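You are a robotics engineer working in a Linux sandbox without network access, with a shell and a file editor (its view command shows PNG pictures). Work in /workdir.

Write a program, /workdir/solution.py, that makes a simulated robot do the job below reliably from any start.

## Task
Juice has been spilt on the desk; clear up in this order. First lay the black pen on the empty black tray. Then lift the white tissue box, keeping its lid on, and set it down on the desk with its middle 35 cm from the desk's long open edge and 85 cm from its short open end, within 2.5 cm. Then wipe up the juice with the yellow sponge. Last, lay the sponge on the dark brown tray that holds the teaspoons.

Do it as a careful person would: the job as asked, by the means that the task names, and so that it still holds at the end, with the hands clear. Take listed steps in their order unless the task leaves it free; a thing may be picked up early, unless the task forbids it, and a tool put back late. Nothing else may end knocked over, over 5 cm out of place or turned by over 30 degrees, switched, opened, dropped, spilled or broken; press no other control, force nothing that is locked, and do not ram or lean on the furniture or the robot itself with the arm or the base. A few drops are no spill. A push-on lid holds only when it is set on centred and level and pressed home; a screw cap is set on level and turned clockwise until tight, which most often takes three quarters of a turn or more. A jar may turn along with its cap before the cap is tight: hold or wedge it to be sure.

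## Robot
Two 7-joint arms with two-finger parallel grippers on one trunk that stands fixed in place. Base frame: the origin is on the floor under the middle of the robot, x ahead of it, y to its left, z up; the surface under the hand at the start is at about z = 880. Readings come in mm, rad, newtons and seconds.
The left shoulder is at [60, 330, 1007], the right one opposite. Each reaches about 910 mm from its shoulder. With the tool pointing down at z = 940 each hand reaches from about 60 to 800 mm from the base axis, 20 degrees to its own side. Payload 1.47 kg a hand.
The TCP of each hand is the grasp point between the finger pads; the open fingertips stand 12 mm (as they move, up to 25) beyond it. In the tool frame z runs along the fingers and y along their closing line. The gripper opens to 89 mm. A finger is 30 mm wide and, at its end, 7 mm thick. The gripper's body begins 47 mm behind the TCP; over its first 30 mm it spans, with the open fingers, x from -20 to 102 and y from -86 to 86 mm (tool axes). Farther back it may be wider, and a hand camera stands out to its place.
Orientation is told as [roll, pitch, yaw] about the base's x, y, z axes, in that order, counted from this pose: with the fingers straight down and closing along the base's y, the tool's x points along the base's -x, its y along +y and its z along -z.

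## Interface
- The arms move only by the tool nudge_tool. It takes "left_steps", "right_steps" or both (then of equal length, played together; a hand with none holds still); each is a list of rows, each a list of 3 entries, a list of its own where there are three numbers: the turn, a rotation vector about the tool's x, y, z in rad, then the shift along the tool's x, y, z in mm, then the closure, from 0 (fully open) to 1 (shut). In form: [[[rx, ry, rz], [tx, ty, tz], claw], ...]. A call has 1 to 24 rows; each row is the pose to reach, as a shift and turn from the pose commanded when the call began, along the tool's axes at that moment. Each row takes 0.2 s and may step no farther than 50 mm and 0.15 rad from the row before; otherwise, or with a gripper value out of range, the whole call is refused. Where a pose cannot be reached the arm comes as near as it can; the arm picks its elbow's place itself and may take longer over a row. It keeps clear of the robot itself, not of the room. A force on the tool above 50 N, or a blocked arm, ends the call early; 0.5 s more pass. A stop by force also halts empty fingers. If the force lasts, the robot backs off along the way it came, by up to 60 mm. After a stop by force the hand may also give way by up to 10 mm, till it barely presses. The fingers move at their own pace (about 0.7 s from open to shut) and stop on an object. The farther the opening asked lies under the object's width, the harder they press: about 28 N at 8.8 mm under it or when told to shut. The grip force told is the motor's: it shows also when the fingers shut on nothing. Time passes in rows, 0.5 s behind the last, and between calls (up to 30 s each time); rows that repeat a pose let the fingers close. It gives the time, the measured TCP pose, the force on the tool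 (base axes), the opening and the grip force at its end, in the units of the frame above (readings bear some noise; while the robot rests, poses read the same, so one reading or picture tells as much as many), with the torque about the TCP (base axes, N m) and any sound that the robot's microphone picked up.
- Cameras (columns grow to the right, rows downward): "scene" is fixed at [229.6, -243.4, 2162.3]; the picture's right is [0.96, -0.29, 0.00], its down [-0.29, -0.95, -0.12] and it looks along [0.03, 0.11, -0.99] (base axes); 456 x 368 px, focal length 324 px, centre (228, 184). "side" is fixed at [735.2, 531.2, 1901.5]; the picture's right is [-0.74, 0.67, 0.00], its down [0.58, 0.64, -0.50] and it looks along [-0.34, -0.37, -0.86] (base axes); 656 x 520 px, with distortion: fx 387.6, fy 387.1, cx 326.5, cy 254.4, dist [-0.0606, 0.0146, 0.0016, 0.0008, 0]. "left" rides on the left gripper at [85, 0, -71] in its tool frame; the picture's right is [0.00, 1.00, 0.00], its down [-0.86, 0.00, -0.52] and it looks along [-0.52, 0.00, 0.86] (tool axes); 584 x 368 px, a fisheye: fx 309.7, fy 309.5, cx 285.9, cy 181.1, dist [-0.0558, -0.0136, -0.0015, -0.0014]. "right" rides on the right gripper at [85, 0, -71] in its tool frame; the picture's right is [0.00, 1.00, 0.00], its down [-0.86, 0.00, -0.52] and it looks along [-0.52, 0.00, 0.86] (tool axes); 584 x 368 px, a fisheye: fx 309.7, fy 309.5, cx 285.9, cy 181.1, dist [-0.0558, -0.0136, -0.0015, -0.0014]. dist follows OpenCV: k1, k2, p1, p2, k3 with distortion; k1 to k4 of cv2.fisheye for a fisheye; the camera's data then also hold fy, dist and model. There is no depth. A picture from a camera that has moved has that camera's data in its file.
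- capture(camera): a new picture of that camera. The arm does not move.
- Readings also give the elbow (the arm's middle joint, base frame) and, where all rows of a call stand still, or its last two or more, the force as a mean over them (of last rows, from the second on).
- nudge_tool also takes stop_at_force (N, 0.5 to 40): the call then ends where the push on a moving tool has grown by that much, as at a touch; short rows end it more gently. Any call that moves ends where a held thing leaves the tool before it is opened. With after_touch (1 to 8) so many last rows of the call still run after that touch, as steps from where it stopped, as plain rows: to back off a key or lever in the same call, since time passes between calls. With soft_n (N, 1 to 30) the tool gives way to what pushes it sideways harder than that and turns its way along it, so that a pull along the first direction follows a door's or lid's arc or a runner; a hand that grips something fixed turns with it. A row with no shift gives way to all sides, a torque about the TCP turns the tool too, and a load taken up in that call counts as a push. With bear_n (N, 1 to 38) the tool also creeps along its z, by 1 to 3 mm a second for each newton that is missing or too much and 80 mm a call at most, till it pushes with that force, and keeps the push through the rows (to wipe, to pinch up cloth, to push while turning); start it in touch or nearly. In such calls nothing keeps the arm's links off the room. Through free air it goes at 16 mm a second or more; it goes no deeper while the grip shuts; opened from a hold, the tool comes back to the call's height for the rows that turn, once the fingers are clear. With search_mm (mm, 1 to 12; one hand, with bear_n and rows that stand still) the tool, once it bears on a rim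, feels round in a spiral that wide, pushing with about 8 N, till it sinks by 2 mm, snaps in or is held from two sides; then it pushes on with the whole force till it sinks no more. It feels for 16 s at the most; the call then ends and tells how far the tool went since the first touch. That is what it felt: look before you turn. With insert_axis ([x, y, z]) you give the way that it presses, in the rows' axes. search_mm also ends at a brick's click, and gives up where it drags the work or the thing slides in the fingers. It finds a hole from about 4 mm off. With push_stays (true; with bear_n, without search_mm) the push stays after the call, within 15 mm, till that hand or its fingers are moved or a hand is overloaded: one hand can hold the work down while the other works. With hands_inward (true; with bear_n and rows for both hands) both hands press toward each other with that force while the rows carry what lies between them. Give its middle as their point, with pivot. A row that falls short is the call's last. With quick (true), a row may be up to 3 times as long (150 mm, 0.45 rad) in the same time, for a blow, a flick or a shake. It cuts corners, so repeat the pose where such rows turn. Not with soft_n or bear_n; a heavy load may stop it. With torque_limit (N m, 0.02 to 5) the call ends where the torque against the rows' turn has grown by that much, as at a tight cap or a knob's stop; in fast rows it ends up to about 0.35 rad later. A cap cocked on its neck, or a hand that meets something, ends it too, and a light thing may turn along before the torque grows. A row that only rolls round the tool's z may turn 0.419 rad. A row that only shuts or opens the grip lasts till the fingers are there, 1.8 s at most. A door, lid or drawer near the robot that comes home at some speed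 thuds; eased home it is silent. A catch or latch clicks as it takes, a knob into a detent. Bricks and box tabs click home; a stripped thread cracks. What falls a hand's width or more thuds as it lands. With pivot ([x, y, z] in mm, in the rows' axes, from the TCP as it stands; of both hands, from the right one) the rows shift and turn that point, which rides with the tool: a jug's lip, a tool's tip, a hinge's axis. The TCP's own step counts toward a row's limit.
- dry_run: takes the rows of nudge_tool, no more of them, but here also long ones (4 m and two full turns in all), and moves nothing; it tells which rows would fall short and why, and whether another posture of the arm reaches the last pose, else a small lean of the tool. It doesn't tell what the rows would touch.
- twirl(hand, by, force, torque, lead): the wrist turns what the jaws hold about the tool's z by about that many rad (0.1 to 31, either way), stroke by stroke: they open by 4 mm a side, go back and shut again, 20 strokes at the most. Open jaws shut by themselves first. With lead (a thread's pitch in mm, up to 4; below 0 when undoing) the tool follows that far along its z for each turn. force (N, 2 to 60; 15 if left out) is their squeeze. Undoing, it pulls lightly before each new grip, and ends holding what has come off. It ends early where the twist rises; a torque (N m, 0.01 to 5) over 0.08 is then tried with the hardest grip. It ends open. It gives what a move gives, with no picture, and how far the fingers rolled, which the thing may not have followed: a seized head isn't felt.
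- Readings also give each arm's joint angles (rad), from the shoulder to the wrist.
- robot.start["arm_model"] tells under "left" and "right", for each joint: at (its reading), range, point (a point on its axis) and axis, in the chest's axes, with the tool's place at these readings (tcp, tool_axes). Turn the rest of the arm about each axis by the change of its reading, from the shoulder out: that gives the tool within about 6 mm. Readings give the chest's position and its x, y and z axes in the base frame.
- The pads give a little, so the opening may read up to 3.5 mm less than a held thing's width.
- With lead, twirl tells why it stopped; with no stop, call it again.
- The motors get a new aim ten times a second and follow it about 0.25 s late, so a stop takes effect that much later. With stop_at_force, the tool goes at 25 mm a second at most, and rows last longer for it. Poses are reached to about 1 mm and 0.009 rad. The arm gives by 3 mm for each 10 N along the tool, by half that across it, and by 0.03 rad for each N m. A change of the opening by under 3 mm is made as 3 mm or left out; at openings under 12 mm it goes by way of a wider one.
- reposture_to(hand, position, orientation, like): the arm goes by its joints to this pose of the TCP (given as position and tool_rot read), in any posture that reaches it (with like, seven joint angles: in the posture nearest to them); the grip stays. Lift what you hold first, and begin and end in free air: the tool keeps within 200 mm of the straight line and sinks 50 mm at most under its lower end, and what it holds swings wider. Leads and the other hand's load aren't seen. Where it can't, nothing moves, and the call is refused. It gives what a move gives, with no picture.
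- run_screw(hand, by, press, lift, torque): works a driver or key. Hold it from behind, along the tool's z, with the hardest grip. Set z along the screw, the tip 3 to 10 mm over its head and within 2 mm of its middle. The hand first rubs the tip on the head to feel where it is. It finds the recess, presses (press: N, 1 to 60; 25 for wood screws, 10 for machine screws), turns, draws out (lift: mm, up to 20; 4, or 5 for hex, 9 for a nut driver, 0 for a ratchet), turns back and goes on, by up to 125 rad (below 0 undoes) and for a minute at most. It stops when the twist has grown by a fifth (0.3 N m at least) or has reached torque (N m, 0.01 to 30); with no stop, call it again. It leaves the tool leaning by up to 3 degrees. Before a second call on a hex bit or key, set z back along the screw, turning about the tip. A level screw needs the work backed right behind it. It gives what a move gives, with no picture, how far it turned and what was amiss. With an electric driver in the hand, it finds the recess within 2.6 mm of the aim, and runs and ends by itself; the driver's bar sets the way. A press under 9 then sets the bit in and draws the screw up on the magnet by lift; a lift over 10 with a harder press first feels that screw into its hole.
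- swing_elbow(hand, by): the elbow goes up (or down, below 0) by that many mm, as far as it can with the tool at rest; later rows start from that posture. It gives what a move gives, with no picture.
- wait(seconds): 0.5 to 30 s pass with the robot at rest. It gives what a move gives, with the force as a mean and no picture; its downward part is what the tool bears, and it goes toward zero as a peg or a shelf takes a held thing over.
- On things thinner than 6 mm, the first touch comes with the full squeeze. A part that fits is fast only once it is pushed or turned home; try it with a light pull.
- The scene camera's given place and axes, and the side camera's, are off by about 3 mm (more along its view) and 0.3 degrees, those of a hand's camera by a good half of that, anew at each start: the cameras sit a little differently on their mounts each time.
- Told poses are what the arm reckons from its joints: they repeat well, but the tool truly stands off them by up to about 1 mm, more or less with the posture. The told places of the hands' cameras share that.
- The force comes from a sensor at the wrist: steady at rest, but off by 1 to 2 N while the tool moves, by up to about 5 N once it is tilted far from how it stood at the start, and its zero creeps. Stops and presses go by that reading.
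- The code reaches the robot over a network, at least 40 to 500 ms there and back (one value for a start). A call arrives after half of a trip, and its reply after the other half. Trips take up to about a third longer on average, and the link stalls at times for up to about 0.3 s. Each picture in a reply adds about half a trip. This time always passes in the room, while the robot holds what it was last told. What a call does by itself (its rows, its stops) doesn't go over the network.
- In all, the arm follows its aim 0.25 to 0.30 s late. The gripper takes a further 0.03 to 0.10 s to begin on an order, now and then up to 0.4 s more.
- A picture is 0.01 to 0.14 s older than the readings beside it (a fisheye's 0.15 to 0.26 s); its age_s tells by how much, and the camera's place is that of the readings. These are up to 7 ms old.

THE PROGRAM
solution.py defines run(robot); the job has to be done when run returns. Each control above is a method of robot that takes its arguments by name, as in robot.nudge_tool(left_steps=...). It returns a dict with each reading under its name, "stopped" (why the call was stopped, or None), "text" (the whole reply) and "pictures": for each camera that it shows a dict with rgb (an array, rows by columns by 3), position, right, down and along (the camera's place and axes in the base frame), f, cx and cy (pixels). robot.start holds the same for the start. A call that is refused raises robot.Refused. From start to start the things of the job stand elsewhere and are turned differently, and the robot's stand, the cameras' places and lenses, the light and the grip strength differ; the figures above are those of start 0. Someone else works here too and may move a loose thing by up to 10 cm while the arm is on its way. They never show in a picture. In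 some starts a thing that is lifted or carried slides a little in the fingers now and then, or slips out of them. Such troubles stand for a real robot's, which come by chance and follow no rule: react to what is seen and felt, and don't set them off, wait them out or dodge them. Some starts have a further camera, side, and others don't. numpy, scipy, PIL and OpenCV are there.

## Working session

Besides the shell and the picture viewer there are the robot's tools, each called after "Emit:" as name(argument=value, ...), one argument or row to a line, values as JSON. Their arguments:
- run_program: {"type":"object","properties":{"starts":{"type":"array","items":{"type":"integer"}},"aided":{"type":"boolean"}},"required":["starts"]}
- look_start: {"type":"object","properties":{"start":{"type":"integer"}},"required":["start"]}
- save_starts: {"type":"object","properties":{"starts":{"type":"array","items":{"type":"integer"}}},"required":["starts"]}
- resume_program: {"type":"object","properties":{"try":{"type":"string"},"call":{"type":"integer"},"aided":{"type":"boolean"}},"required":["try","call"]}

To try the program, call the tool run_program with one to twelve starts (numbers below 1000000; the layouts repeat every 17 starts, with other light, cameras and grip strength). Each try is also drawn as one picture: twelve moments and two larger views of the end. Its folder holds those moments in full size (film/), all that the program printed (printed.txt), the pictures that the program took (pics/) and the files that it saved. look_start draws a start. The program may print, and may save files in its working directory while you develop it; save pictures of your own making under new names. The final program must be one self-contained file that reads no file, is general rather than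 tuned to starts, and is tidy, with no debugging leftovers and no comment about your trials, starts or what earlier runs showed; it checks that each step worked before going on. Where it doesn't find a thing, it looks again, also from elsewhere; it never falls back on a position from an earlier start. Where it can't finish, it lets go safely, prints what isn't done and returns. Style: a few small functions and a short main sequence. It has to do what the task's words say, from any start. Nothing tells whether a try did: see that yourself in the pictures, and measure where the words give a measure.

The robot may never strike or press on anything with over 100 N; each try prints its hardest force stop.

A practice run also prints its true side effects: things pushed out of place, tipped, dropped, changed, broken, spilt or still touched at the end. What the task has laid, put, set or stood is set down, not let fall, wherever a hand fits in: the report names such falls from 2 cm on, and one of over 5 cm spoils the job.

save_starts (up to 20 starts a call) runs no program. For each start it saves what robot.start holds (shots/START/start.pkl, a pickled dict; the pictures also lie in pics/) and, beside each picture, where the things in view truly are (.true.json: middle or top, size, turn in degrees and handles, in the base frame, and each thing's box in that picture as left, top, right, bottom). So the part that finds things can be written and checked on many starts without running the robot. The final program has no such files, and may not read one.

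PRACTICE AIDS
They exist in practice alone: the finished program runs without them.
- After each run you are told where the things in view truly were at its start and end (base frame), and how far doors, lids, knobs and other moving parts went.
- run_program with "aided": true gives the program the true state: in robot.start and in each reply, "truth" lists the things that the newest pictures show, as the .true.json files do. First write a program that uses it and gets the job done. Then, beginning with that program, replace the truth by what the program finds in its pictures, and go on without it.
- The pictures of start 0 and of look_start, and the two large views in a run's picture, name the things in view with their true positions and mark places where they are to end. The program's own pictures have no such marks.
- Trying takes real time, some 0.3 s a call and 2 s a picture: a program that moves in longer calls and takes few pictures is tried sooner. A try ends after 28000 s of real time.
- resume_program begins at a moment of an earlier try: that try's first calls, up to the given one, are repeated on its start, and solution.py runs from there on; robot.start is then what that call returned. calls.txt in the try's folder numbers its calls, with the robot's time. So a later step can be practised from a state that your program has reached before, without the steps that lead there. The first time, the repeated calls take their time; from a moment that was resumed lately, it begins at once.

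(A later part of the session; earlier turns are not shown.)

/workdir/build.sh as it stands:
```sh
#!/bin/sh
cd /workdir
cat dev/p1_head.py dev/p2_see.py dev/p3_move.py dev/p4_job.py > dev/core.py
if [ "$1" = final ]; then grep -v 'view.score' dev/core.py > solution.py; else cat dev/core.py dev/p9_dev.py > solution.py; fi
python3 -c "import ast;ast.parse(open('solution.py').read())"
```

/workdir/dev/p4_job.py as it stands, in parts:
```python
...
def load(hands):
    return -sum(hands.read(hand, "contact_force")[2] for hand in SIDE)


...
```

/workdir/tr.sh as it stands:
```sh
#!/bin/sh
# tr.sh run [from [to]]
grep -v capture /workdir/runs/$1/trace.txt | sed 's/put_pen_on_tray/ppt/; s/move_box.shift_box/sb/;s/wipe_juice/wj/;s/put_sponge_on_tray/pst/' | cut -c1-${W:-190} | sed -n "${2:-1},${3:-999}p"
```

View /workdir/pics/fin.png

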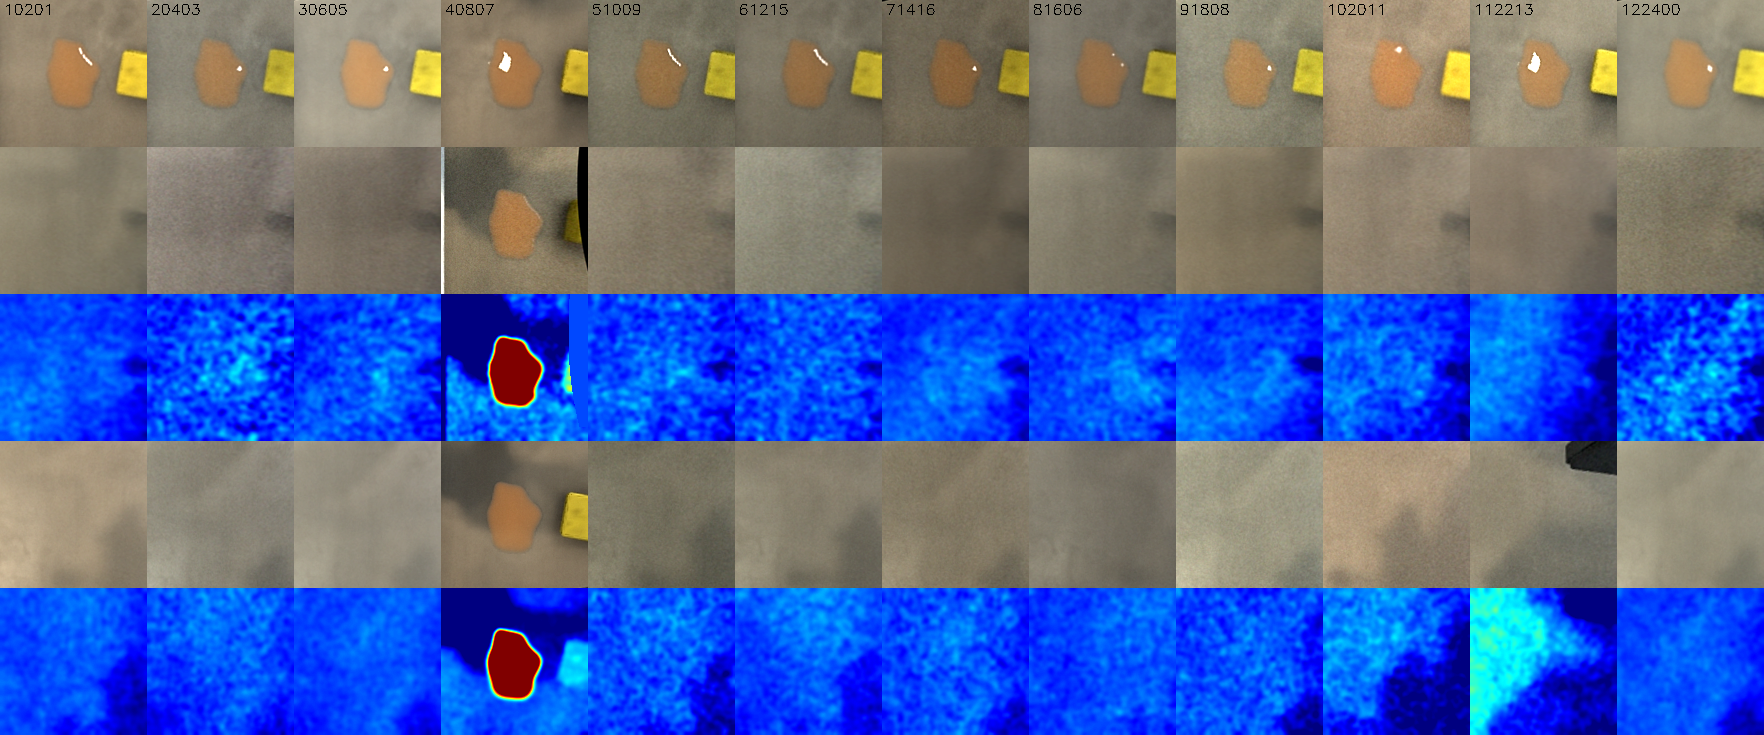

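View /workdir/runs/022_start40807/film.png

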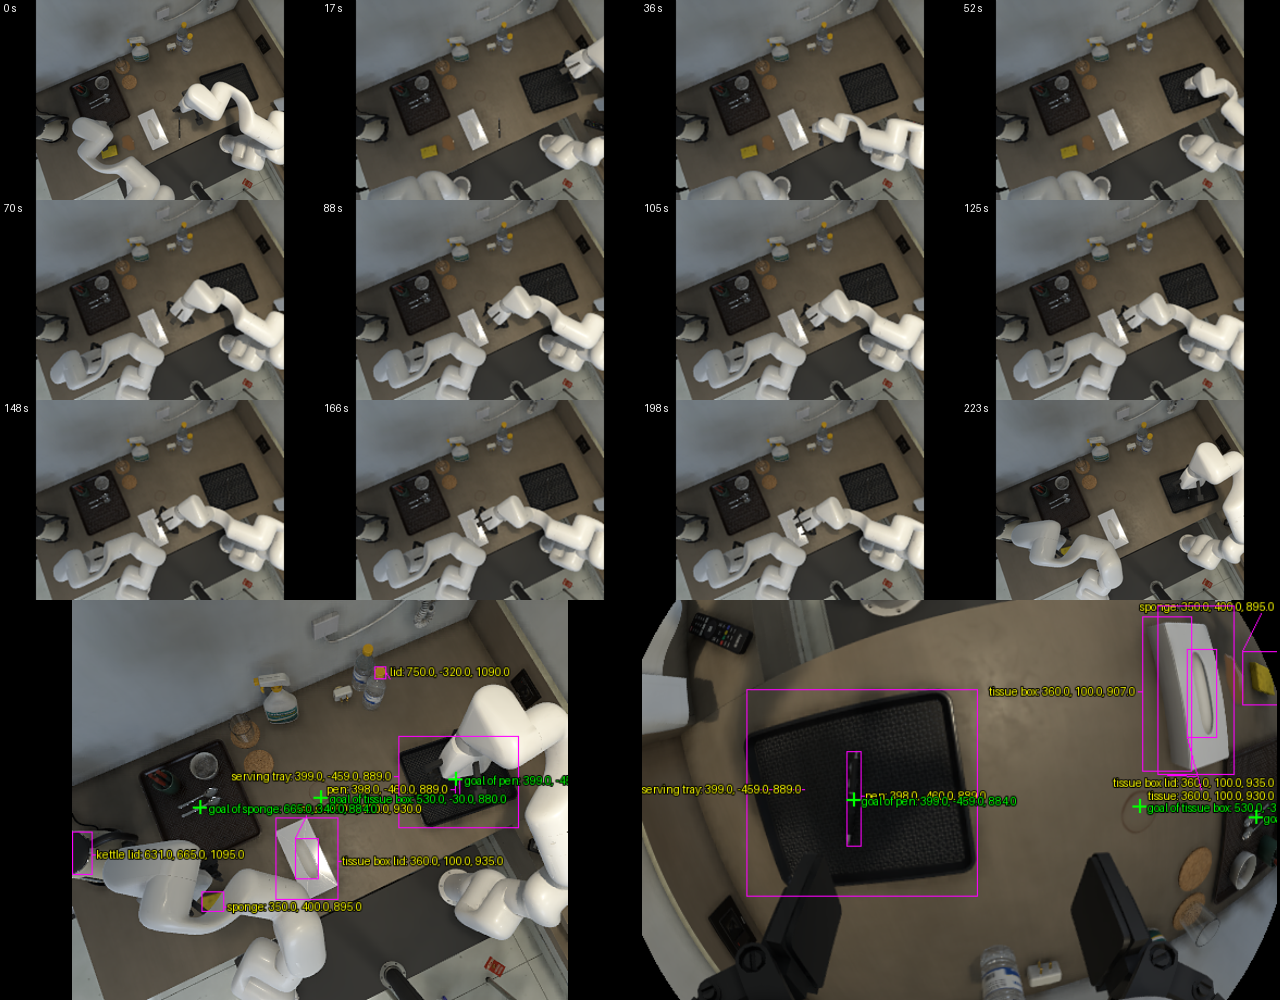

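```bash
cd /workdir && cp solution.py final_v1.py && ./build.sh && sed -n '28,70p' runs/022_start40807/calls.txt | tr '\n' ';'
```

```text
28 55.5 s nudge_tool;29 59.2 s nudge_tool;30 59.7 s capture;31 64.5 s nudge_tool;32 64.9 s capture;33 68.7 s nudge_tool;34 69.1 s capture;35 69.8 s capture;36 71.4 s nudge_tool;37 71.8 s capture;38 72.5 s capture;39 73.9 s nudge_tool;40 75.6 s nudge_tool;41 77.2 s nudge_tool;42 78.7 s nudge_tool;43 80.3 s nudge_tool;44 81.8 s nudge_tool;45 83.2 s nudge_tool;46 84.8 s nudge_tool;47 86.3 s nudge_tool;48 87.8 s nudge_tool;49 89.3 s nudge_tool;50 90.8 s nudge_tool;51 92.3 s nudge_tool;52 93.8 s nudge_tool;53 95.0 s nudge_tool;54 95.3 s capture;55 96.0 s capture;56 97.3 s nudge_tool;57 97.7 s capture;58 98.4 s capture;59 99.8 s nudge_tool;60 100.3 s capture;61 101.0 s capture;62 102.3 s nudge_tool;63 103.9 s nudge_tool;64 105.4 s nudge_tool;65 106.8 s nudge_tool;66 108.4 s nudge_tool;67 110.0 s nudge_tool;68 111.5 s nudge_tool;69 113.0 s nudge_tool;70 114.5 s nudge_tool;
```

Emit:
run_program(
  starts=[40807],
  aided=true,
)

```text
start 40807: the program ran to its end; ended at 229 s after 161 calls; force stops 0; side effects: none; picture: runs/023_start40807/film.png
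truly, at the start (base frame, mm): pen middle [297.0, -54.0, 885.0], turned -25.0 degrees; black tray top [399.0, -459.0, 884.0], turned 84.0 degrees; tissue box middle [360.0, 100.0, 907.0], turned 180.0 degrees; desk top top [541.0, 23.0, 880.0], turned -180.0 degrees; sponge middle [350.0, 400.0, 895.0]; brown tray top [665.0, 340.0, 884.0], turned 180.0 degrees; teaspoon middle [653.0, 340.0, 891.0], turned -90.0 degrees; tissue box lid middle [360.0, 100.0, 935.0], turned 180.0 degrees; tea tray middle [665.0, 340.0, 889.0], turned 180.0 degrees; tissue middle [360.0, 100.0, 930.0], its own corners [[455.0, 146.0, 930.0], [265.0, 146.0, 930.0], [265.0, 54.0, 930.0], [455.0, 54.0, 930.0]], 100% lying open; teaspoon middle [685.0, 340.0, 891.0], turned -90.0 degrees; tea stick middle [751.0, 405.0, 950.0], turned 180.0 degrees; kettle switch middle [533.0, 613.0, 918.0], turned to 0.0 degrees (shut 0.0, open 14.0); tea stick middle [772.0, 393.0, 950.0], turned 180.0 degrees; tea stick middle [772.0, 417.0, 950.0], turned 180.0 degrees; kettle lid middle [631.0, 665.0, 1095.0], turned to -0.0 degrees (shut 0.0, open 82.0)
truly, at the end (base frame, mm): pen middle [399.0, -459.0, 889.0], turned -25.0 degrees; black tray top [399.0, -459.0, 884.0], turned 84.0 degrees; tissue box middle [360.0, 100.0, 907.0], turned 180.0 degrees; desk top top [541.0, 23.0, 880.0], turned -180.0 degrees; sponge middle [350.0, 400.0, 895.0]; brown tray top [665.0, 340.0, 884.0], turned 180.0 degrees; tissue box lid middle [360.0, 100.0, 935.0], turned 180.0 degrees; tissue middle [360.0, 100.0, 930.0], its own corners [[455.0, 146.0, 930.0], [265.0, 146.0, 930.0], [265.0, 54.0, 930.0], [455.0, 54.0, 930.0]], 100% lying open; serving tray middle [399.0, -459.0, 889.0], turned 84.0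 degrees; lid middle [750.0, -320.0, 1090.0], turned 180.0 degrees; kettle lid middle [631.0, 665.0, 1095.0], turned to -0.0 degrees (shut 0.0, open 82.0)
truly, parts that move: kettle switch turns from 0 (shut) to 14 (open) degrees: 0 at the start, 0 to 0 on the way, 0 at the end; kettle lid turns from 0 (shut) to 82 (open) degrees: -0 at the start, -0 to -0 on the way, -0 at the end; top drawer slides from 0 (shut) to 370 (open) mm: 0 at the start, 0 to 0 on the way, 0 at the end; middle drawer slides from 0 (shut) to 370 (open) mm: 0 at the start, 0 to 0 on the way, 0 at the end; socket switch turns from -7 (shut) to 7 (open) degrees: -7 at the start, -7 to -7 on the way, -7 at the end
Stopped: the box couldn't be set down at its place. Not done: tissue box to its place, wiping up the juice, sponge onto the brown tray.
```

```bash
cd /workdir && W=400 ./tr.sh 023_start40807 | sed 's/ e1[0-9]*//g' | cut -c1-260 | sed -n '1,12p;36,70p'
```

```text
1 t2.2 stand_clear/go_high L [370.0, 340.0, 1244.5] 25,15 F[-0.9, -0.3, 0.1] w88.9/0.0 R [369.1, -300.0, 1245.1] -15,15 F[-0.2, 0.1, -0.3] w88.9/0.0 
       find_edge [177.7, 339.5, 0.0] score 377.486 
       find_corner [177.7, 813.5, 0.0] score 1.319 
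3 t6.3 measure_desk/measure_desk/go_high L [259.2, 634.5, 1245.2] 79,15 F[-0.6, -0.7, 0.3] w88.9/0.0 R [299.5, -71.5, 1244.8] -11,15 F[-0.2, 0.0, -0.2] w88.9/0.1 
4 t7.4 measure_desk/measure_desk/go_high L [257.9, 636.2, 1244.2] 80,15 F[-0.6, -0.5, 0.4] w88.9/0.1 
       find_edge [180.1, 636.0, 0.0] score 290.383 
       find_corner [180.1, 814.0, 0.0] score 1.555 
       find_edge [180.2, -71.9, -0.2] score 700.678 
       desk [180.13, 814.03, 0.01] goal [530.2, -35.9]
7 t11.5 ppt/go_high R [370.3, -299.8, 1245.2] -15,15 F[-0.2, 0.3, 0.0] w88.9/0.0 
       find [398.7, -462.2, 84.0] score 0.995 black tray true [399.0, -459.0, 884.0] 84.0
9 t16.5 ppt/go_high R [398.4, -422.4, 1245.7] -90,15 F[-0.2, 0.1, 0.2] w88.9/0.0 
       find None score 0.453 tissue box true [360.0, 100.0, 907.0] 180.0
       find [364.0, 104.4, 0.0] score 0.943 tissue box true [360.0, 100.0, 907.0] 180.0
36 t70.3 sb L [323.8, 356.2, 1107.0] 86,34 F[-1.1, -1.2, 0.2] w88.9/0.1 R [350.9, -27.9, 1097.2] -64,35 F[-0.4, 0.1, 0.6] w88.9/0.0 
       find None score 0.468 tissue box true [360.0, 100.0, 907.0] 180.0
       find [364.5, 104.4, 0.0] score 0.941 tissue box true [360.0, 100.0, 907.0] 180.0
39 t72.8 sb L [323.9, 356.2, 1107.0] 86,34 F[-1.1, -1.3, 0.2] w88.9/0.0 R [351.8, -26.9, 1091.8] -65,36 F[-0.5, 0.0, 0.3] w88.9/0.1 
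40 t74.3 sb L [323.9, 356.3, 1107.0] 86,34 F[-1.1, -1.3, 0.2] w88.9/0.1 R [352.3, -25.9, 1089.2] -66,36 F[-0.6, 0.1, 0.4] w88.9/0.0 
41 t76.0 sb L [323.9, 356.3, 1107.0] 86,34 F[-1.1, -1.0, 0.2] w88.9/0.1 R [352.0, -24.8, 1085.7] -66,36 F[-0.5, 0.0, 0.4] w88.9/0.0 
42 t77.8 sb L [323.9, 356.3, 1107.0] 86,34 F[-1.1, -1.2, 0.1] w88.9/0.0 R [352.0, -24.7, 1083.6] -66,36 F[-0.4, 0.0, 0.4] w88.9/0.0 
43 t79.4 sb L [323.9, 356.3, 1107.0] 86,34 F[-1.1, -1.2, 0.2] w88.9/0.1 R [352.5, -23.8, 1080.1] -67,36 F[-0.5, 0.0, 0.4] w88.9/0.0 
44 t80.9 sb L [323.9, 356.3, 1107.0] 86,34 F[-1.1, -1.1, 0.1] w88.9/0.1 R [352.7, -23.0, 1077.6] -67,36 F[-0.5, 0.0, 0.3] w88.9/0.1 
45 t82.4 sb L [323.9, 356.2, 1107.0] 86,34 F[-1.3, -1.2, 0.2] w88.9/0.1 R [353.4, -22.9, 1074.4] -68,37 F[-0.4, 0.1, 0.4] w88.9/0.0 
46 t83.9 sb L [323.9, 356.3, 1107.0] 86,34 F[-1.3, -1.1, 0.3] w88.9/0.1 R [352.5, -19.3, 1076.0] -68,37 F[-0.6, 0.0, 0.4] w88.9/0.1 
47 t85.7 sb L [323.9, 356.3, 1107.0] 86,34 F[-1.2, -1.0, 0.3] w88.9/0.0 R [352.4, -15.1, 1077.4] -69,37 F[-0.5, 0.0, 0.5] w88.9/0.0 
48 t87.2 sb L [323.9, 356.3, 1107.0] 86,34 F[-1.3, -1.1, 0.2] w88.9/0.0 R [351.9, -11.4, 1078.4] -70,37 F[-0.5, 0.0, 0.3] w88.9/0.1 
49 t88.7 sb L [323.9, 356.3, 1107.0] 86,34 F[-1.1, -1.0, 0.1] w88.9/0.2 R [352.3, -7.8, 1079.3] -70,38 F[-0.6, 0.0, 0.4] w88.9/0.1 
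50 t90.2 sb L [323.9, 356.3, 1107.0] 86,34 F[-1.2, -1.1, 0.0] w88.9/0.0 R [351.6, -4.3, 1080.5] -71,38 F[-0.6, 0.0, 0.4] w88.9/0.0 
51 t91.7 sb L [323.9, 356.3, 1107.0] 86,34 F[-1.1, -1.0, 0.0] w88.9/0.1 R [351.7, -1.1, 1081.7] -71,38 F[-0.8, 0.1, 0.6] w88.9/0.0 
52 t93.2 sb L [323.9, 356.3, 1107.0] 86,34 F[-1.2, -1.1, 0.2] w88.9/0.0 R [351.2, 1.8, 1083.0] -72,38 F[-0.6, 0.0, 0.4] w88.9/0.0 
53 t94.8 sb L [323.9, 356.3, 1107.0] 86,34 F[-1.2, -1.1, 0.1] w88.9/0.0 R [351.1, 4.7, 1083.7] -72,39 F[-0.4, 0.0, 0.4] w88.9/0.0 
54 t96.3 sb L [323.9, 356.3, 1107.0] 86,34 F[-1.1, -0.9, -0.1] w88.9/0.1 R [351.1, 8.0, 1084.9] -73,39 F[-0.6, 0.1, 0.4] w88.9/0.0 
55 t97.8 sb L [323.9, 356.2, 1107.0] 86,34 F[-1.0, -1.0, 0.0] w88.9/0.1 R [351.1, 10.1, 1085.3] -74,39 F[-0.9, 0.1, 0.6] w88.9/0.1 
56 t99.3 sb L [323.9, 356.2, 1107.0] 86,34 F[-1.1, -0.9, 0.1] w88.9/0.0 R [350.5, 13.3, 1086.6] -74,40 F[-0.7, 0.0, 0.2] w88.9/0.0 
57 t100.8 sb L [323.9, 356.2, 1107.0] 86,34 F[-1.0, -1.1, 0.1] w88.9/0.0 R [350.2, 15.9, 1087.7] -74,40 F[-0.7, 0.1, 0.6] w88.9/0.1 
58 t101.9 sb L [323.9, 356.2, 1107.0] 86,34 F[-1.1, -1.1, 0.0] w88.9/0.1 R [350.1, 19.0, 1082.9] -76,40 F[-0.6, 0.0, 0.4] w88.9/0.1 
       find None score 0.464 tissue box true [360.0, 100.0, 907.0] 180.0
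       find [364.2, 103.2, 0.0] score 0.942 tissue box true [360.0, 100.0, 907.0] 180.0
61 t104.3 sb L [323.9, 356.3, 1107.0] 86,34 F[-1.1, -0.9, 0.0] w88.9/0.2 R [351.0, 18.2, 1079.6] -76,40 F[-0.6, 0.1, 0.5] w88.9/0.1 
       find None score 0.459 tissue box true [360.0, 100.0, 907.0] 180.0
       find [364.1, 100.6, 2.0] score 0.938 tissue box true [360.0, 100.0, 907.0] 180.0
64 t106.9 sb L [323.9, 356.3, 1107.0] 86,34 F[-1.1, -1.1, 0.0] w88.9/0.0 R [351.7, 17.9, 1076.1] -77,41 F[-0.7, 0.0, 0.5] w88.9/0.0 
       find None score 0.467 tissue box true [360.0, 100.0, 907.0] 180.0
       find [363.1, 102.2, 1.0] score 0.94 tissue box true [360.0, 100.0, 907.0] 180.0
67 t109.4 sb L [323.9, 356.3, 1107.0] 86,34 F[-1.1, -1.0, 0.1] w88.9/0.1 R [351.8, 17.8, 1071.1] -78,41 F[-0.5, -0.1, 0.5] w88.9/0.1 
68 t111.0 sb L [323.9, 356.3, 1107.0] 86,34 F[-1.0, -1.1, 0.0] w88.9/0.1 R [351.8, 18.0, 1068.3] -77,41 F[-0.7, 0.2, 0.6] w88.9/0.1 
```

```bash
cd /workdir && python3 - <<'E'
import pickle,glob,numpy as np
np.set_printoptions(linewidth=200,precision=2,suppress=True)
for r in ('023_start40807','015_start109'):
    log=pickle.load(open(f'runs/{r}/log.pkl','rb')); print(r); last=None
    for e in log[:26]:
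        n=e['now']; j=n['left_joint angles']
        if last is None or np.abs(np.array(j)-last).max()>0.02: print(' ',e['n'],e['who'][-30:],np.array(n['left_position']).round(),np.array(j),np.array(n['left_elbow']).round())
        last=np.array(j)
    print('  right',np.array(log[0]['now']['right_joint angles']))
s=pickle.load(open('shots/7/start.pkl','rb'))
for h in ('left','right'):
    m=s['arm_model'][h]; print(h,{k:type(v) for k,v in m.items()} if isinstance(m,dict) else m)
    for j in m['joints']: print('  ',j)
for d in sorted(glob.glob('shots/*/start.pkl'),key=lambda d:int(d.split('/')[1])):
    s=pickle.load(open(d,'rb')); print(d.split('/')[1],np.array(s['left_joint angles']),np.array(s['left_position']).round(),np.array(s['right_joint angles']))
E
```

```text
023_start40807
  2 measure_desk/measure_desk/view [ 370.  340. 1244.] [-1.79 -0.57  0.97  1.31  0.49  2.37  2.94] [ 132.  209. 1269.]
  5 measure_desk/measure_desk/view [ 258.  636. 1244.] [-3.05 -0.48  1.33  1.09  0.53  2.36  3.07] [ 190.  370. 1272.]
  34 shift_box/see_box/view [ 324.  357. 1108.] [-2.34 -1.25  0.74  2.    0.78  2.69  3.06] [ 270.  164. 1136.]
  right [ 0.62 -0.18 -0.48  1.36  0.03  2.18 -2.71]
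015_start109
  2 measure_desk/measure_desk/view [ 369.  341. 1245.] [ 1.07 -0.31 -0.87  1.36 -0.09  2.19 -2.5 ] [  68.  399. 1297.]
  4 measure_desk/measure_desk/view [ 242.  692. 1243.] [ 1.15 -0.53 -1.6   0.88 -0.41  2.32 -2.26] [  47.  489. 1258.]
  35 shift_box/see_box/view [ 356.  197. 1030.] [ 0.53 -0.71 -0.5   2.59  0.51  1.15 -1.66] [ -61.  431. 1260.]
  38 shift_box/see_box/view [360. 194. 974.] [ 0.57 -0.64 -0.55  2.69  0.56  1.   -1.78] [ -41.  427. 1269.]
  52 move_box/see_box/view [ 536.   68. 1030.] [ 0.78  0.08 -0.57  1.95  0.92  1.14 -1.79] [ 129.  302. 1295.]
  56 view [ 481.  169. 1243.] [ 0.74  0.01 -0.52  1.26  0.26  1.82 -1.28] [ 113.  317. 1300.]
  58 wipe_juice/view [ 369.  340. 1244.] [ 0.76 -0.23 -0.68  1.37 -0.02  2.17 -2.6 ] [  62.  373. 1301.]
  62 wipe_juice/pick_sponge/view [ 347.  398. 1040.] [ 0.35 -0.71 -0.42  2.38 -0.27  1.44 -1.69] [ -79.  403. 1260.]
  64 wipe_juice/pick_sponge/view [346. 395. 970.] [ 0.33 -0.7  -0.47  2.57 -0.31  1.24 -1.67] [ -77.  402. 1261.]
  81 wipe_juice/view [344. 427. 949.] [ 0.24 -0.66 -0.5   2.6  -0.33  1.16 -1.61] [ -72.  389. 1267.]
  87 put_sponge_on_tray/view [ 479.  170. 1245.] [ 0.5  -0.01 -0.29  1.27  0.26  1.81 -1.28] [ 110.  320. 1300.]
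  right [ 0.63 -0.18 -0.49  1.36  0.02  2.19 -2.71]
left {'at': <class 'list'>, 'range': <class 'list'>, 'point': <class 'list'>, 'axis': <class 'list'>, 'slides': <class 'list'>, 'tcp': <class 'list'>, 'tool_axes': <class 'list'>}Traceback (most recent call last):
  File "<stdin>", line 13, in <module>
KeyError: 'joints'
```

Emit:
save_starts(
  starts=[40807],
)

```text
shots/40807: start.pkl, pics/000_scene.true.json, pics/000_right.true.json, pics/000_left.true.json, pics/000_side.true.json
```

Emit:
save_starts(
  starts=[200,201,202,203,204,205,206,207,208,209,210,211,212,213,214,215,216,217,218,219],
)

```text
shots/200: start.pkl, pics/000_scene.true.json, pics/000_right.true.json, pics/000_left.true.json, pics/000_side.true.json
shots/201: start.pkl, pics/000_scene.true.json, pics/000_right.true.json, pics/000_left.true.json, pics/000_side.true.json
shots/202: start.pkl, pics/000_scene.true.json, pics/000_right.true.json, pics/000_left.true.json, pics/000_side.true.json
shots/203: start.pkl, pics/000_scene.true.json, pics/000_right.true.json, pics/000_left.true.json, pics/000_side.true.json
shots/204: start.pkl, pics/000_scene.true.json, pics/000_right.true.json, pics/000_left.true.json, pics/000_side.true.json
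shots/205: start.pkl, pics/000_scene.true.json, pics/000_right.true.json, pics/000_left.true.json, pics/000_side.true.json
shots/206: start.pkl, pics/000_scene.true.json, pics/000_right.true.json, pics/000_left.true.json, pics/000_side.true.json
shots/207: start.pkl, pics/000_scene.true.json, pics/000_right.true.json, pics/000_left.true.json, pics/000_side.true.json
shots/208: start.pkl, pics/000_scene.true.json, pics/000_right.true.json, pics/000_left.true.json, pics/000_side.true.json
shots/209: start.pkl, pics/000_scene.true.json, pics/000_right.true.json, pics/000_left.true.json, pics/000_side.true.json
shots/210: start.pkl, pics/000_scene.true.json, pics/000_right.true.json, pics/000_left.true.json, pics/000_side.true.json
shots/211: start.pkl, pics/000_scene.true.json, pics/000_right.true.json, pics/000_left.true.json, pics/000_side.true.json
shots/212: start.pkl, pics/000_scene.true.json, pics/000_right.true.json, pics/000_left.true.json, pics/000_side.true.json
shots/213: start.pkl, pics/000_scene.true.json, pics/000_right.true.json, pics/000_left.true.json, pics/000_side.true.json
shots/214: start.pkl, pics/000_scene.true.json, pics/000_right.true.json, pics/000_left.true.json, pics/000_side.true.json
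shots/215: start.pkl, pics/000_scene.true.json, pics/000_right.true.json, pics/000_left.true.json, pics/000_side.true.json
shots/216: start.pkl, pics/000_scene.true.json, pics/000_right.true.json, pics/000_left.true.json, pics/000_side.true.json
shots/217: start.pkl, pics/000_scene.true.json, pics/000_right.true.json, pics/000_left.true.json, pics/000_side.true.json
shots/218: start.pkl, pics/000_scene.true.json, pics/000_right.true.json, pics/000_left.true.json, pics/000_side.true.json
shots/219: start.pkl, pics/000_scene.true.json, pics/000_right.true.json, pics/000_left.true.json, pics/000_side.true.json
```

Emit:
save_starts(
  starts=[220,221,222,223,224,225,226,227,228,229,230,231,232,233,234,235,236,237,238,239],
)

```text
shots/220: start.pkl, pics/000_scene.true.json, pics/000_right.true.json, pics/000_left.true.json, pics/000_side.true.json
shots/221: start.pkl, pics/000_scene.true.json, pics/000_right.true.json, pics/000_left.true.json, pics/000_side.true.json
shots/222: start.pkl, pics/000_scene.true.json, pics/000_right.true.json, pics/000_left.true.json, pics/000_side.true.json
shots/223: start.pkl, pics/000_scene.true.json, pics/000_right.true.json, pics/000_left.true.json, pics/000_side.true.json
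shots/224: start.pkl, pics/000_scene.true.json, pics/000_right.true.json, pics/000_left.true.json, pics/000_side.true.json
shots/225: start.pkl, pics/000_scene.true.json, pics/000_right.true.json, pics/000_left.true.json, pics/000_side.true.json
shots/226: start.pkl, pics/000_scene.true.json, pics/000_right.true.json, pics/000_left.true.json, pics/000_side.true.json
shots/227: start.pkl, pics/000_scene.true.json, pics/000_right.true.json, pics/000_left.true.json, pics/000_side.true.json
shots/228: start.pkl, pics/000_scene.true.json, pics/000_right.true.json, pics/000_left.true.json, pics/000_side.true.json
shots/229: start.pkl, pics/000_scene.true.json, pics/000_right.true.json, pics/000_left.true.json, pics/000_side.true.json
shots/230: start.pkl, pics/000_scene.true.json, pics/000_right.true.json, pics/000_left.true.json, pics/000_side.true.json
shots/231: start.pkl, pics/000_scene.true.json, pics/000_right.true.json, pics/000_left.true.json, pics/000_side.true.json
shots/232: start.pkl, pics/000_scene.true.json, pics/000_right.true.json, pics/000_left.true.json, pics/000_side.true.json
shots/233: start.pkl, pics/000_scene.true.json, pics/000_right.true.json, pics/000_left.true.json, pics/000_side.true.json
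shots/234: start.pkl, pics/000_scene.true.json, pics/000_right.true.json, pics/000_left.true.json, pics/000_side.true.json
shots/235: start.pkl, pics/000_scene.true.json, pics/000_right.true.json, pics/000_left.true.json, pics/000_side.true.json
shots/236: start.pkl, pics/000_scene.true.json, pics/000_right.true.json, pics/000_left.true.json, pics/000_side.true.json
shots/237: start.pkl, pics/000_scene.true.json, pics/000_right.true.json, pics/000_left.true.json, pics/000_side.true.json
shots/238: start.pkl, pics/000_scene.true.json, pics/000_right.true.json, pics/000_left.true.json, pics/000_side.true.json
shots/239: start.pkl, pics/000_scene.true.json, pics/000_right.true.json, pics/000_left.true.json, pics/000_side.true.json
```

Emit:
save_starts(
  starts=[240,241,242,243,244,245,246,247,248,249,250,251,252,253,254,255,256,257,258,259],
)

```text
shots/240: start.pkl, pics/000_scene.true.json, pics/000_right.true.json, pics/000_left.true.json, pics/000_side.true.json
shots/241: start.pkl, pics/000_scene.true.json, pics/000_right.true.json, pics/000_left.true.json, pics/000_side.true.json
shots/242: start.pkl, pics/000_scene.true.json, pics/000_right.true.json, pics/000_left.true.json, pics/000_side.true.json
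shots/243: start.pkl, pics/000_scene.true.json, pics/000_right.true.json, pics/000_left.true.json, pics/000_side.true.json
shots/244: start.pkl, pics/000_scene.true.json, pics/000_right.true.json, pics/000_left.true.json, pics/000_side.true.json
shots/245: start.pkl, pics/000_scene.true.json, pics/000_right.true.json, pics/000_left.true.json, pics/000_side.true.json
shots/246: start.pkl, pics/000_scene.true.json, pics/000_right.true.json, pics/000_left.true.json, pics/000_side.true.json
shots/247: start.pkl, pics/000_scene.true.json, pics/000_right.true.json, pics/000_left.true.json, pics/000_side.true.json
shots/248: start.pkl, pics/000_scene.true.json, pics/000_right.true.json, pics/000_left.true.json, pics/000_side.true.json
shots/249: start.pkl, pics/000_scene.true.json, pics/000_right.true.json, pics/000_left.true.json, pics/000_side.true.json
shots/250: start.pkl, pics/000_scene.true.json, pics/000_right.true.json, pics/000_left.true.json, pics/000_side.true.json
shots/251: start.pkl, pics/000_scene.true.json, pics/000_right.true.json, pics/000_left.true.json, pics/000_side.true.json
shots/252: start.pkl, pics/000_scene.true.json, pics/000_right.true.json, pics/000_left.true.json, pics/000_side.true.json
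shots/253: start.pkl, pics/000_scene.true.json, pics/000_right.true.json, pics/000_left.true.json, pics/000_side.true.json
shots/254: start.pkl, pics/000_scene.true.json, pics/000_right.true.json, pics/000_left.true.json, pics/000_side.true.json
shots/255: start.pkl, pics/000_scene.true.json, pics/000_right.true.json, pics/000_left.true.json, pics/000_side.true.json
shots/256: start.pkl, pics/000_scene.true.json, pics/000_right.true.json, pics/000_left.true.json, pics/000_side.true.json
shots/257: start.pkl, pics/000_scene.true.json, pics/000_right.true.json, pics/000_left.true.json, pics/000_side.true.json
shots/258: start.pkl, pics/000_scene.true.json, pics/000_right.true.json, pics/000_left.true.json, pics/000_side.true.json
shots/259: start.pkl, pics/000_scene.true.json, pics/000_right.true.json, pics/000_left.true.json, pics/000_side.true.json
```

```bash
cd /workdir && cat > dev/post.py <<'E'
import pickle,glob,numpy as np
np.set_printoptions(linewidth=200,precision=2,suppress=True)
S={int(d.split('/')[1]):pickle.load(open(d,'rb')) for d in glob.glob('shots/*/start.pkl')}
for h in ('left','right'):
    J=np.array([s[h+'_joint angles'] for s in S.values()]); P=np.array([s[h+'_position'] for s in S.values()]); R=np.array([s[h+'_tool_rot'] for s in S.values()]); med=np.median(J,0)
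    ok=np.abs(J-med).max(1)<1.0
    print(h,len(J),'range',np.array(S[7]['arm_model'][h]['range']).T.tolist(),'\n median',med,'\n min',J[ok].min(0),'\n max',J[ok].max(0),'\n pos',P.min(0),P.max(0),'rot',np.abs(R).max(0))
    for k,s,o in zip(S,S.values(),ok):
        if not o: print('  odd',k,k%17,np.array(s[h+'_joint angles']),np.array(s[h+'_position']).round(),np.array(s[h+'_elbow']).round())
E
python3 dev/post.py
```

```text
left 78 range [[-3.05433, -2.02458, -3.05433, -0.05236, -3.05433, -1.65806, -3.05433], [3.05433, 2.05949, 3.05433, 3.15905, 3.05433, 3.10669, 3.05433]] 
 median [ 0.93 -0.39 -0.31  1.82 -0.1   1.7  -2.48] 
 min [ 0.61 -0.84 -0.84  1.48 -0.5   1.54 -2.68] 
 max [ 1.52 -0.14  0.04  2.13  0.01  1.89 -2.32] 
 pos [ 317.2   82.3 1111.9] [ 454.6  336.1 1219.8] rot [0.01 0.   0.  ]
  odd 40807 7 [-1.3  -0.55  0.92  1.83  0.43  1.66  2.72] [ 455.  336. 1129.] [  66.  199. 1274.]
right 78 range [[-3.05433, -2.02458, -3.05433, -0.05236, -3.05433, -1.65806, -3.05433], [3.05433, 2.05949, 3.05433, 3.15905, 3.05433, 3.10669, 3.05433]] 
 median [ 1.15 -0.44 -0.43  1.85 -0.18  1.71 -2.42] 
 min [ 0.29 -0.72 -0.87  1.49 -0.54  1.51 -2.62] 
 max [ 1.64  0.07  0.23  2.1   0.01  1.96 -2.3 ] 
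 pos [ 318.6 -269.2 1111.3] [ 488.8  -33.9 1220.4] rot [0.01 0.   0.01]
```

```bash
cd /workdir && cat build.sh && cat dev/p1_head.py dev/p3_move.py
```

```text
#!/bin/sh
cd /workdir
cat dev/p1_head.py dev/p2_see.py dev/p3_move.py dev/p4_job.py > dev/core.py
if [ "$1" = final ]; then grep -v 'view.score' dev/core.py > solution.py; else cat dev/core.py dev/p9_dev.py > solution.py; fi
python3 -c "import ast;ast.parse(open('solution.py').read())"
"""Clears up spilt juice: pen onto the black tray, tissue box to its place, juice wiped up,
sponge onto the brown tray. Lengths are in mm and angles in degrees, in the base frame.

A thing's place is (x, y, direction of its long side). A hand's pose is (x, y, z, yaw, pitch);
a positive pitch swings the fingertips toward the side on which the hand's camera sits.
"""
from collections import namedtuple

import cv2
import numpy as np
from scipy.spatial.transform import Rotation

DESK = 880.0
FROM_LONG_EDGE, FROM_SHORT_END = 350.0, 850.0
TRAY_FLOOR = 4.0  # over the desk
LIFT = 40.0  # things are carried low, just clear of the trays' rims
HIGH = DESK + 365  # a hand up here clears all that stands on the desk
SPONGE_GRIP, BOX_GRIP = 33.0, 27.0  # the TCP's height over the desk as it takes them
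BOX_SPAN = 146.0  # between the TCPs when the fingertips touch the box's long walls
TRIES = 6

WIDE = 89.0
REACH, HIGH_REACH = 620.0, 420.0  # from a shoulder, for a hand that points down at the desk and from high up
TOOL_DOWN = np.diag([-1.0, 1.0, -1.0])
SIDE = {"left": 1, "right": -1}
SHOULDER = {"left": np.array([60, 330]), "right": np.array([60, -330])}
# Where each hand looks from when it searches: (x, y, yaw).
LOOKOUTS = {"left": [(370, 340, 25), (480, 170, 90), (330, 130, 10), (380, 470, 60), (300, 380, 90)],
            "right": [(370, -300, -15), (400, -440, -70), (330, -110, -10), (480, -200, -90), (270, -420, -90)]}

# Weights on the logarithms of red, green and blue. Differences of such a mix between
# neighbouring spots depend little on exposure and colour cast.
DARK, WHITE = (-0.5, -0.33, -0.17), (-0.6, 0.3, 1.3)
WARM, RED, YELLOW = (1, 0, -1), (1, -1, 0), (-0.5, 1.5, -1)

# size: outline seen from above; levels: heights over the desk between which it has that outline;
# contrast: how far it stands out from the desk in its colour.
Thing = namedtuple("Thing", "name size levels colour contrast")
BLACK_TRAY = Thing("black tray", (328, 267), (16,), DARK, 0.4)
BROWN_TRAY = Thing("brown tray", (360, 300), (16,), DARK, 0.4)
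BOX = Thing("tissue box", (228, 108), (0, 58), WHITE, 0.6)
SPONGE = Thing("sponge", (92, 60), (2, 28), YELLOW, 0.6)


class Failed(Exception):
    """A step of the job can't be finished."""


def unit(angle):
    return np.array([np.cos(np.radians(angle)), np.sin(np.radians(angle))])


def heading(way):
    return np.degrees(np.arctan2(way[1], way[0]))


def axes(angle):
    """Rows: the direction of that angle and the one to its left."""
    return np.array([unit(angle), unit(angle + 90)])


def nearest_turn(angle, wanted, period=180):
    """The angle that equals the given one modulo the period and lies nearest to the wanted one."""
    return wanted + (angle - wanted + period / 2) % period - period / 2


def same_place(one, other):
    return np.linalg.norm(one[:2] - other[:2]) < 12 and abs(nearest_turn(one[2] - other[2], 0)) < 10


def margin(points, place, size):
    """How far the points lie inside a rectangle (below 0: outside)."""
    local = (np.asarray(points)[..., :2] - place[:2]) @ axes(place[2]).T
    return (np.array(size) / 2 - np.abs(local)).min(axis=-1)


# ---------------------------------------------------------------- moving

def tip_length(opening):
    """How far the fingertips stand beyond the TCP."""
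    return np.interp(opening, [22, 40, 62, WIDE], [25.2, 24.3, 20.7, 12.5])


def block(xs, ys, zs):
    return np.array(np.meshgrid(xs, ys, zs), float).reshape(3, -1).T


def gripper_blocks(opening):
    """Corners of convex blocks, in the tool frame, that enclose what a hand's camera sees of its gripper."""
    half, tip = opening / 2, tip_length(opening)

    def section(inner, outer, z):
        return block([-15, 15], [half + inner, half + outer], [z])
    finger = np.vstack([section(-3, 9, tip), section(-3, 19, tip - 58)])
    knuckle = np.vstack([section(4, 28, tip - 40), section(4, 48, tip - 62), section(4, 48, -70)])
    return [finger, knuckle, finger * [1, -1, 1], knuckle * [1, -1, 1], block([-20, 18], [-80, 0, 80], [-56, -75])]


def easy_yaw(hand, place):
    """Of the two yaws that lie along a thing, the one that keeps the wrist well inside its range."""
    return nearest_turn(place[2], heading(place[:2] - SHOULDER[hand]) + 140 * SIDE[hand])


class Hands:
    """Both hands, moved in straight lines between poses of the base frame."""

    def __init__(self, robot):
        self.robot, self.now = robot, robot.start
        self.opening = {"left": WIDE, "right": WIDE}

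    def read(self, hand, name):
        return np.array(self.now[f"{hand}_{name}"], float)

    def frame(self, hand):
        turn = Rotation.from_euler("xyz", self.read(hand, "tool_rot")).as_matrix() @ TOOL_DOWN
        return self.read(hand, "position"), turn

    def pose(self, hand):
        _, pitch, yaw = np.degrees(self.read(hand, "tool_rot"))
        return np.append(self.read(hand, "position"), [nearest_turn(yaw, 140 * SIDE[hand], 360), pitch])

    def rows(self, hand, poses):
        position, turn = self.frame(hand)
        aims = Rotation.from_euler("yz", np.array(poses)[:, [4, 3]], degrees=True).as_matrix() @ TOOL_DOWN
        return [[Rotation.from_matrix(turn.T @ aim).as_rotvec().tolist(), ((pose[:3] - position) @ turn).tolist(),
                 1 - self.opening[hand] / WIDE] for pose, aim in zip(poses, aims)]

    def play(self, paths, **options):
        """Runs through the given poses; tells whether it got to their end unstopped."""
        steps = {f"{hand}_steps": self.rows(hand, poses) for hand, poses in paths.items()}
        self.now = self.robot.nudge_tool(**steps, **options)
        return not self.now["stopped"]

    def move(self, goals, stride=45, **options):
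        """Eases the hands to their goals, by at most the stride a row; tells whether nothing stopped them."""
        for _ in range(6):
            ways = {hand: np.array(goal, float) - self.pose(hand) for hand, goal in goals.items()}
            lengths = [(np.linalg.norm(way[:3]) / stride, np.linalg.norm(way[3:]) / 7.5) for way in ways.values()]
            count = int(1.5 * np.max(lengths)) + 1
            time = np.linspace(0, 1, min(count, 24) + 1)[1:, None]
            shares = time ** 2 * (3 - 2 * time) * min(1, 24 / count)
            if not self.play({hand: self.pose(hand) + shares * way for hand, way in ways.items()}, **options):
                return False
            if count <= 24:
                return True
        return False

    def level(self, hand, height, stride=45, **options):
        """Moves a hand straight up or down to that height over the desk."""
        goal = self.pose(hand)
        goal[2] = DESK + height
        return self.move({hand: goal}, stride, **options)

    def height(self, hand):
        return self.pose(hand)[2] - DESK

    def feel_down(self, hand, height, force=4):
        """Lowers a hand gently till it touches or reaches that height; gives the height reached."""
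        for _ in range(3):
            before = self.height(hand)
            self.level(hand, height, 5, stop_at_force=force)
            if not height + 5 < self.height(hand) < before - 1.5:
                break
        return self.height(hand)

    def weigh(self, hand):
        self.now = self.robot.wait(seconds=1.5)
        return -self.read(hand, "contact_force")[2]

    def grip(self, hand, opening):
        self.opening[hand] = opening
        self.play({hand: [self.pose(hand)]})

    def let_go(self, hand, opening):
        self.grip(hand, opening)
        self.level(hand, 150, 25)

    def view(self, hand):
        position, turn = self.frame(hand)
        blocks = [position + corners @ turn.T for corners in gripper_blocks(self.read(hand, "grip_width"))]
        return View(self.robot.capture(camera=hand)["pictures"][hand], blocks)

    def go_high(self, **spots):
        """Raises hands clear of what they are near, then takes them to (x, y, yaw), the cameras looking down."""
        low = {hand: self.pose(hand) for hand in spots if self.height(hand) < 130}
        if low:
            self.move({hand: [*pose[:2], DESK + 150, *pose[3:]] for hand, pose in low.items()})
        self.opening.update({hand: WIDE for hand in spots})
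        self.move({hand: (x, y, HIGH, yaw, 15) for hand, (x, y, yaw) in spots.items()})

    def search(self, hand, name, finder, first=None):
        """What the finder makes of the first view that shows it, from one lookout after another."""
        for x, y, yaw in ([first] if first else []) + LOOKOUTS[hand]:
            if np.abs(self.pose(hand) - (x, y, HIGH, yaw, 15)).max() > 8:
                self.go_high(**{hand: (x, y, yaw)})
            found = finder(self.view(hand))
            if found is not None:
                return found
        raise Failed(f"the {name} is nowhere to be seen")

    def locate(self, hand, thing, first=None):
        return self.search(hand, thing.name, lambda view: find(view, thing), first)
```

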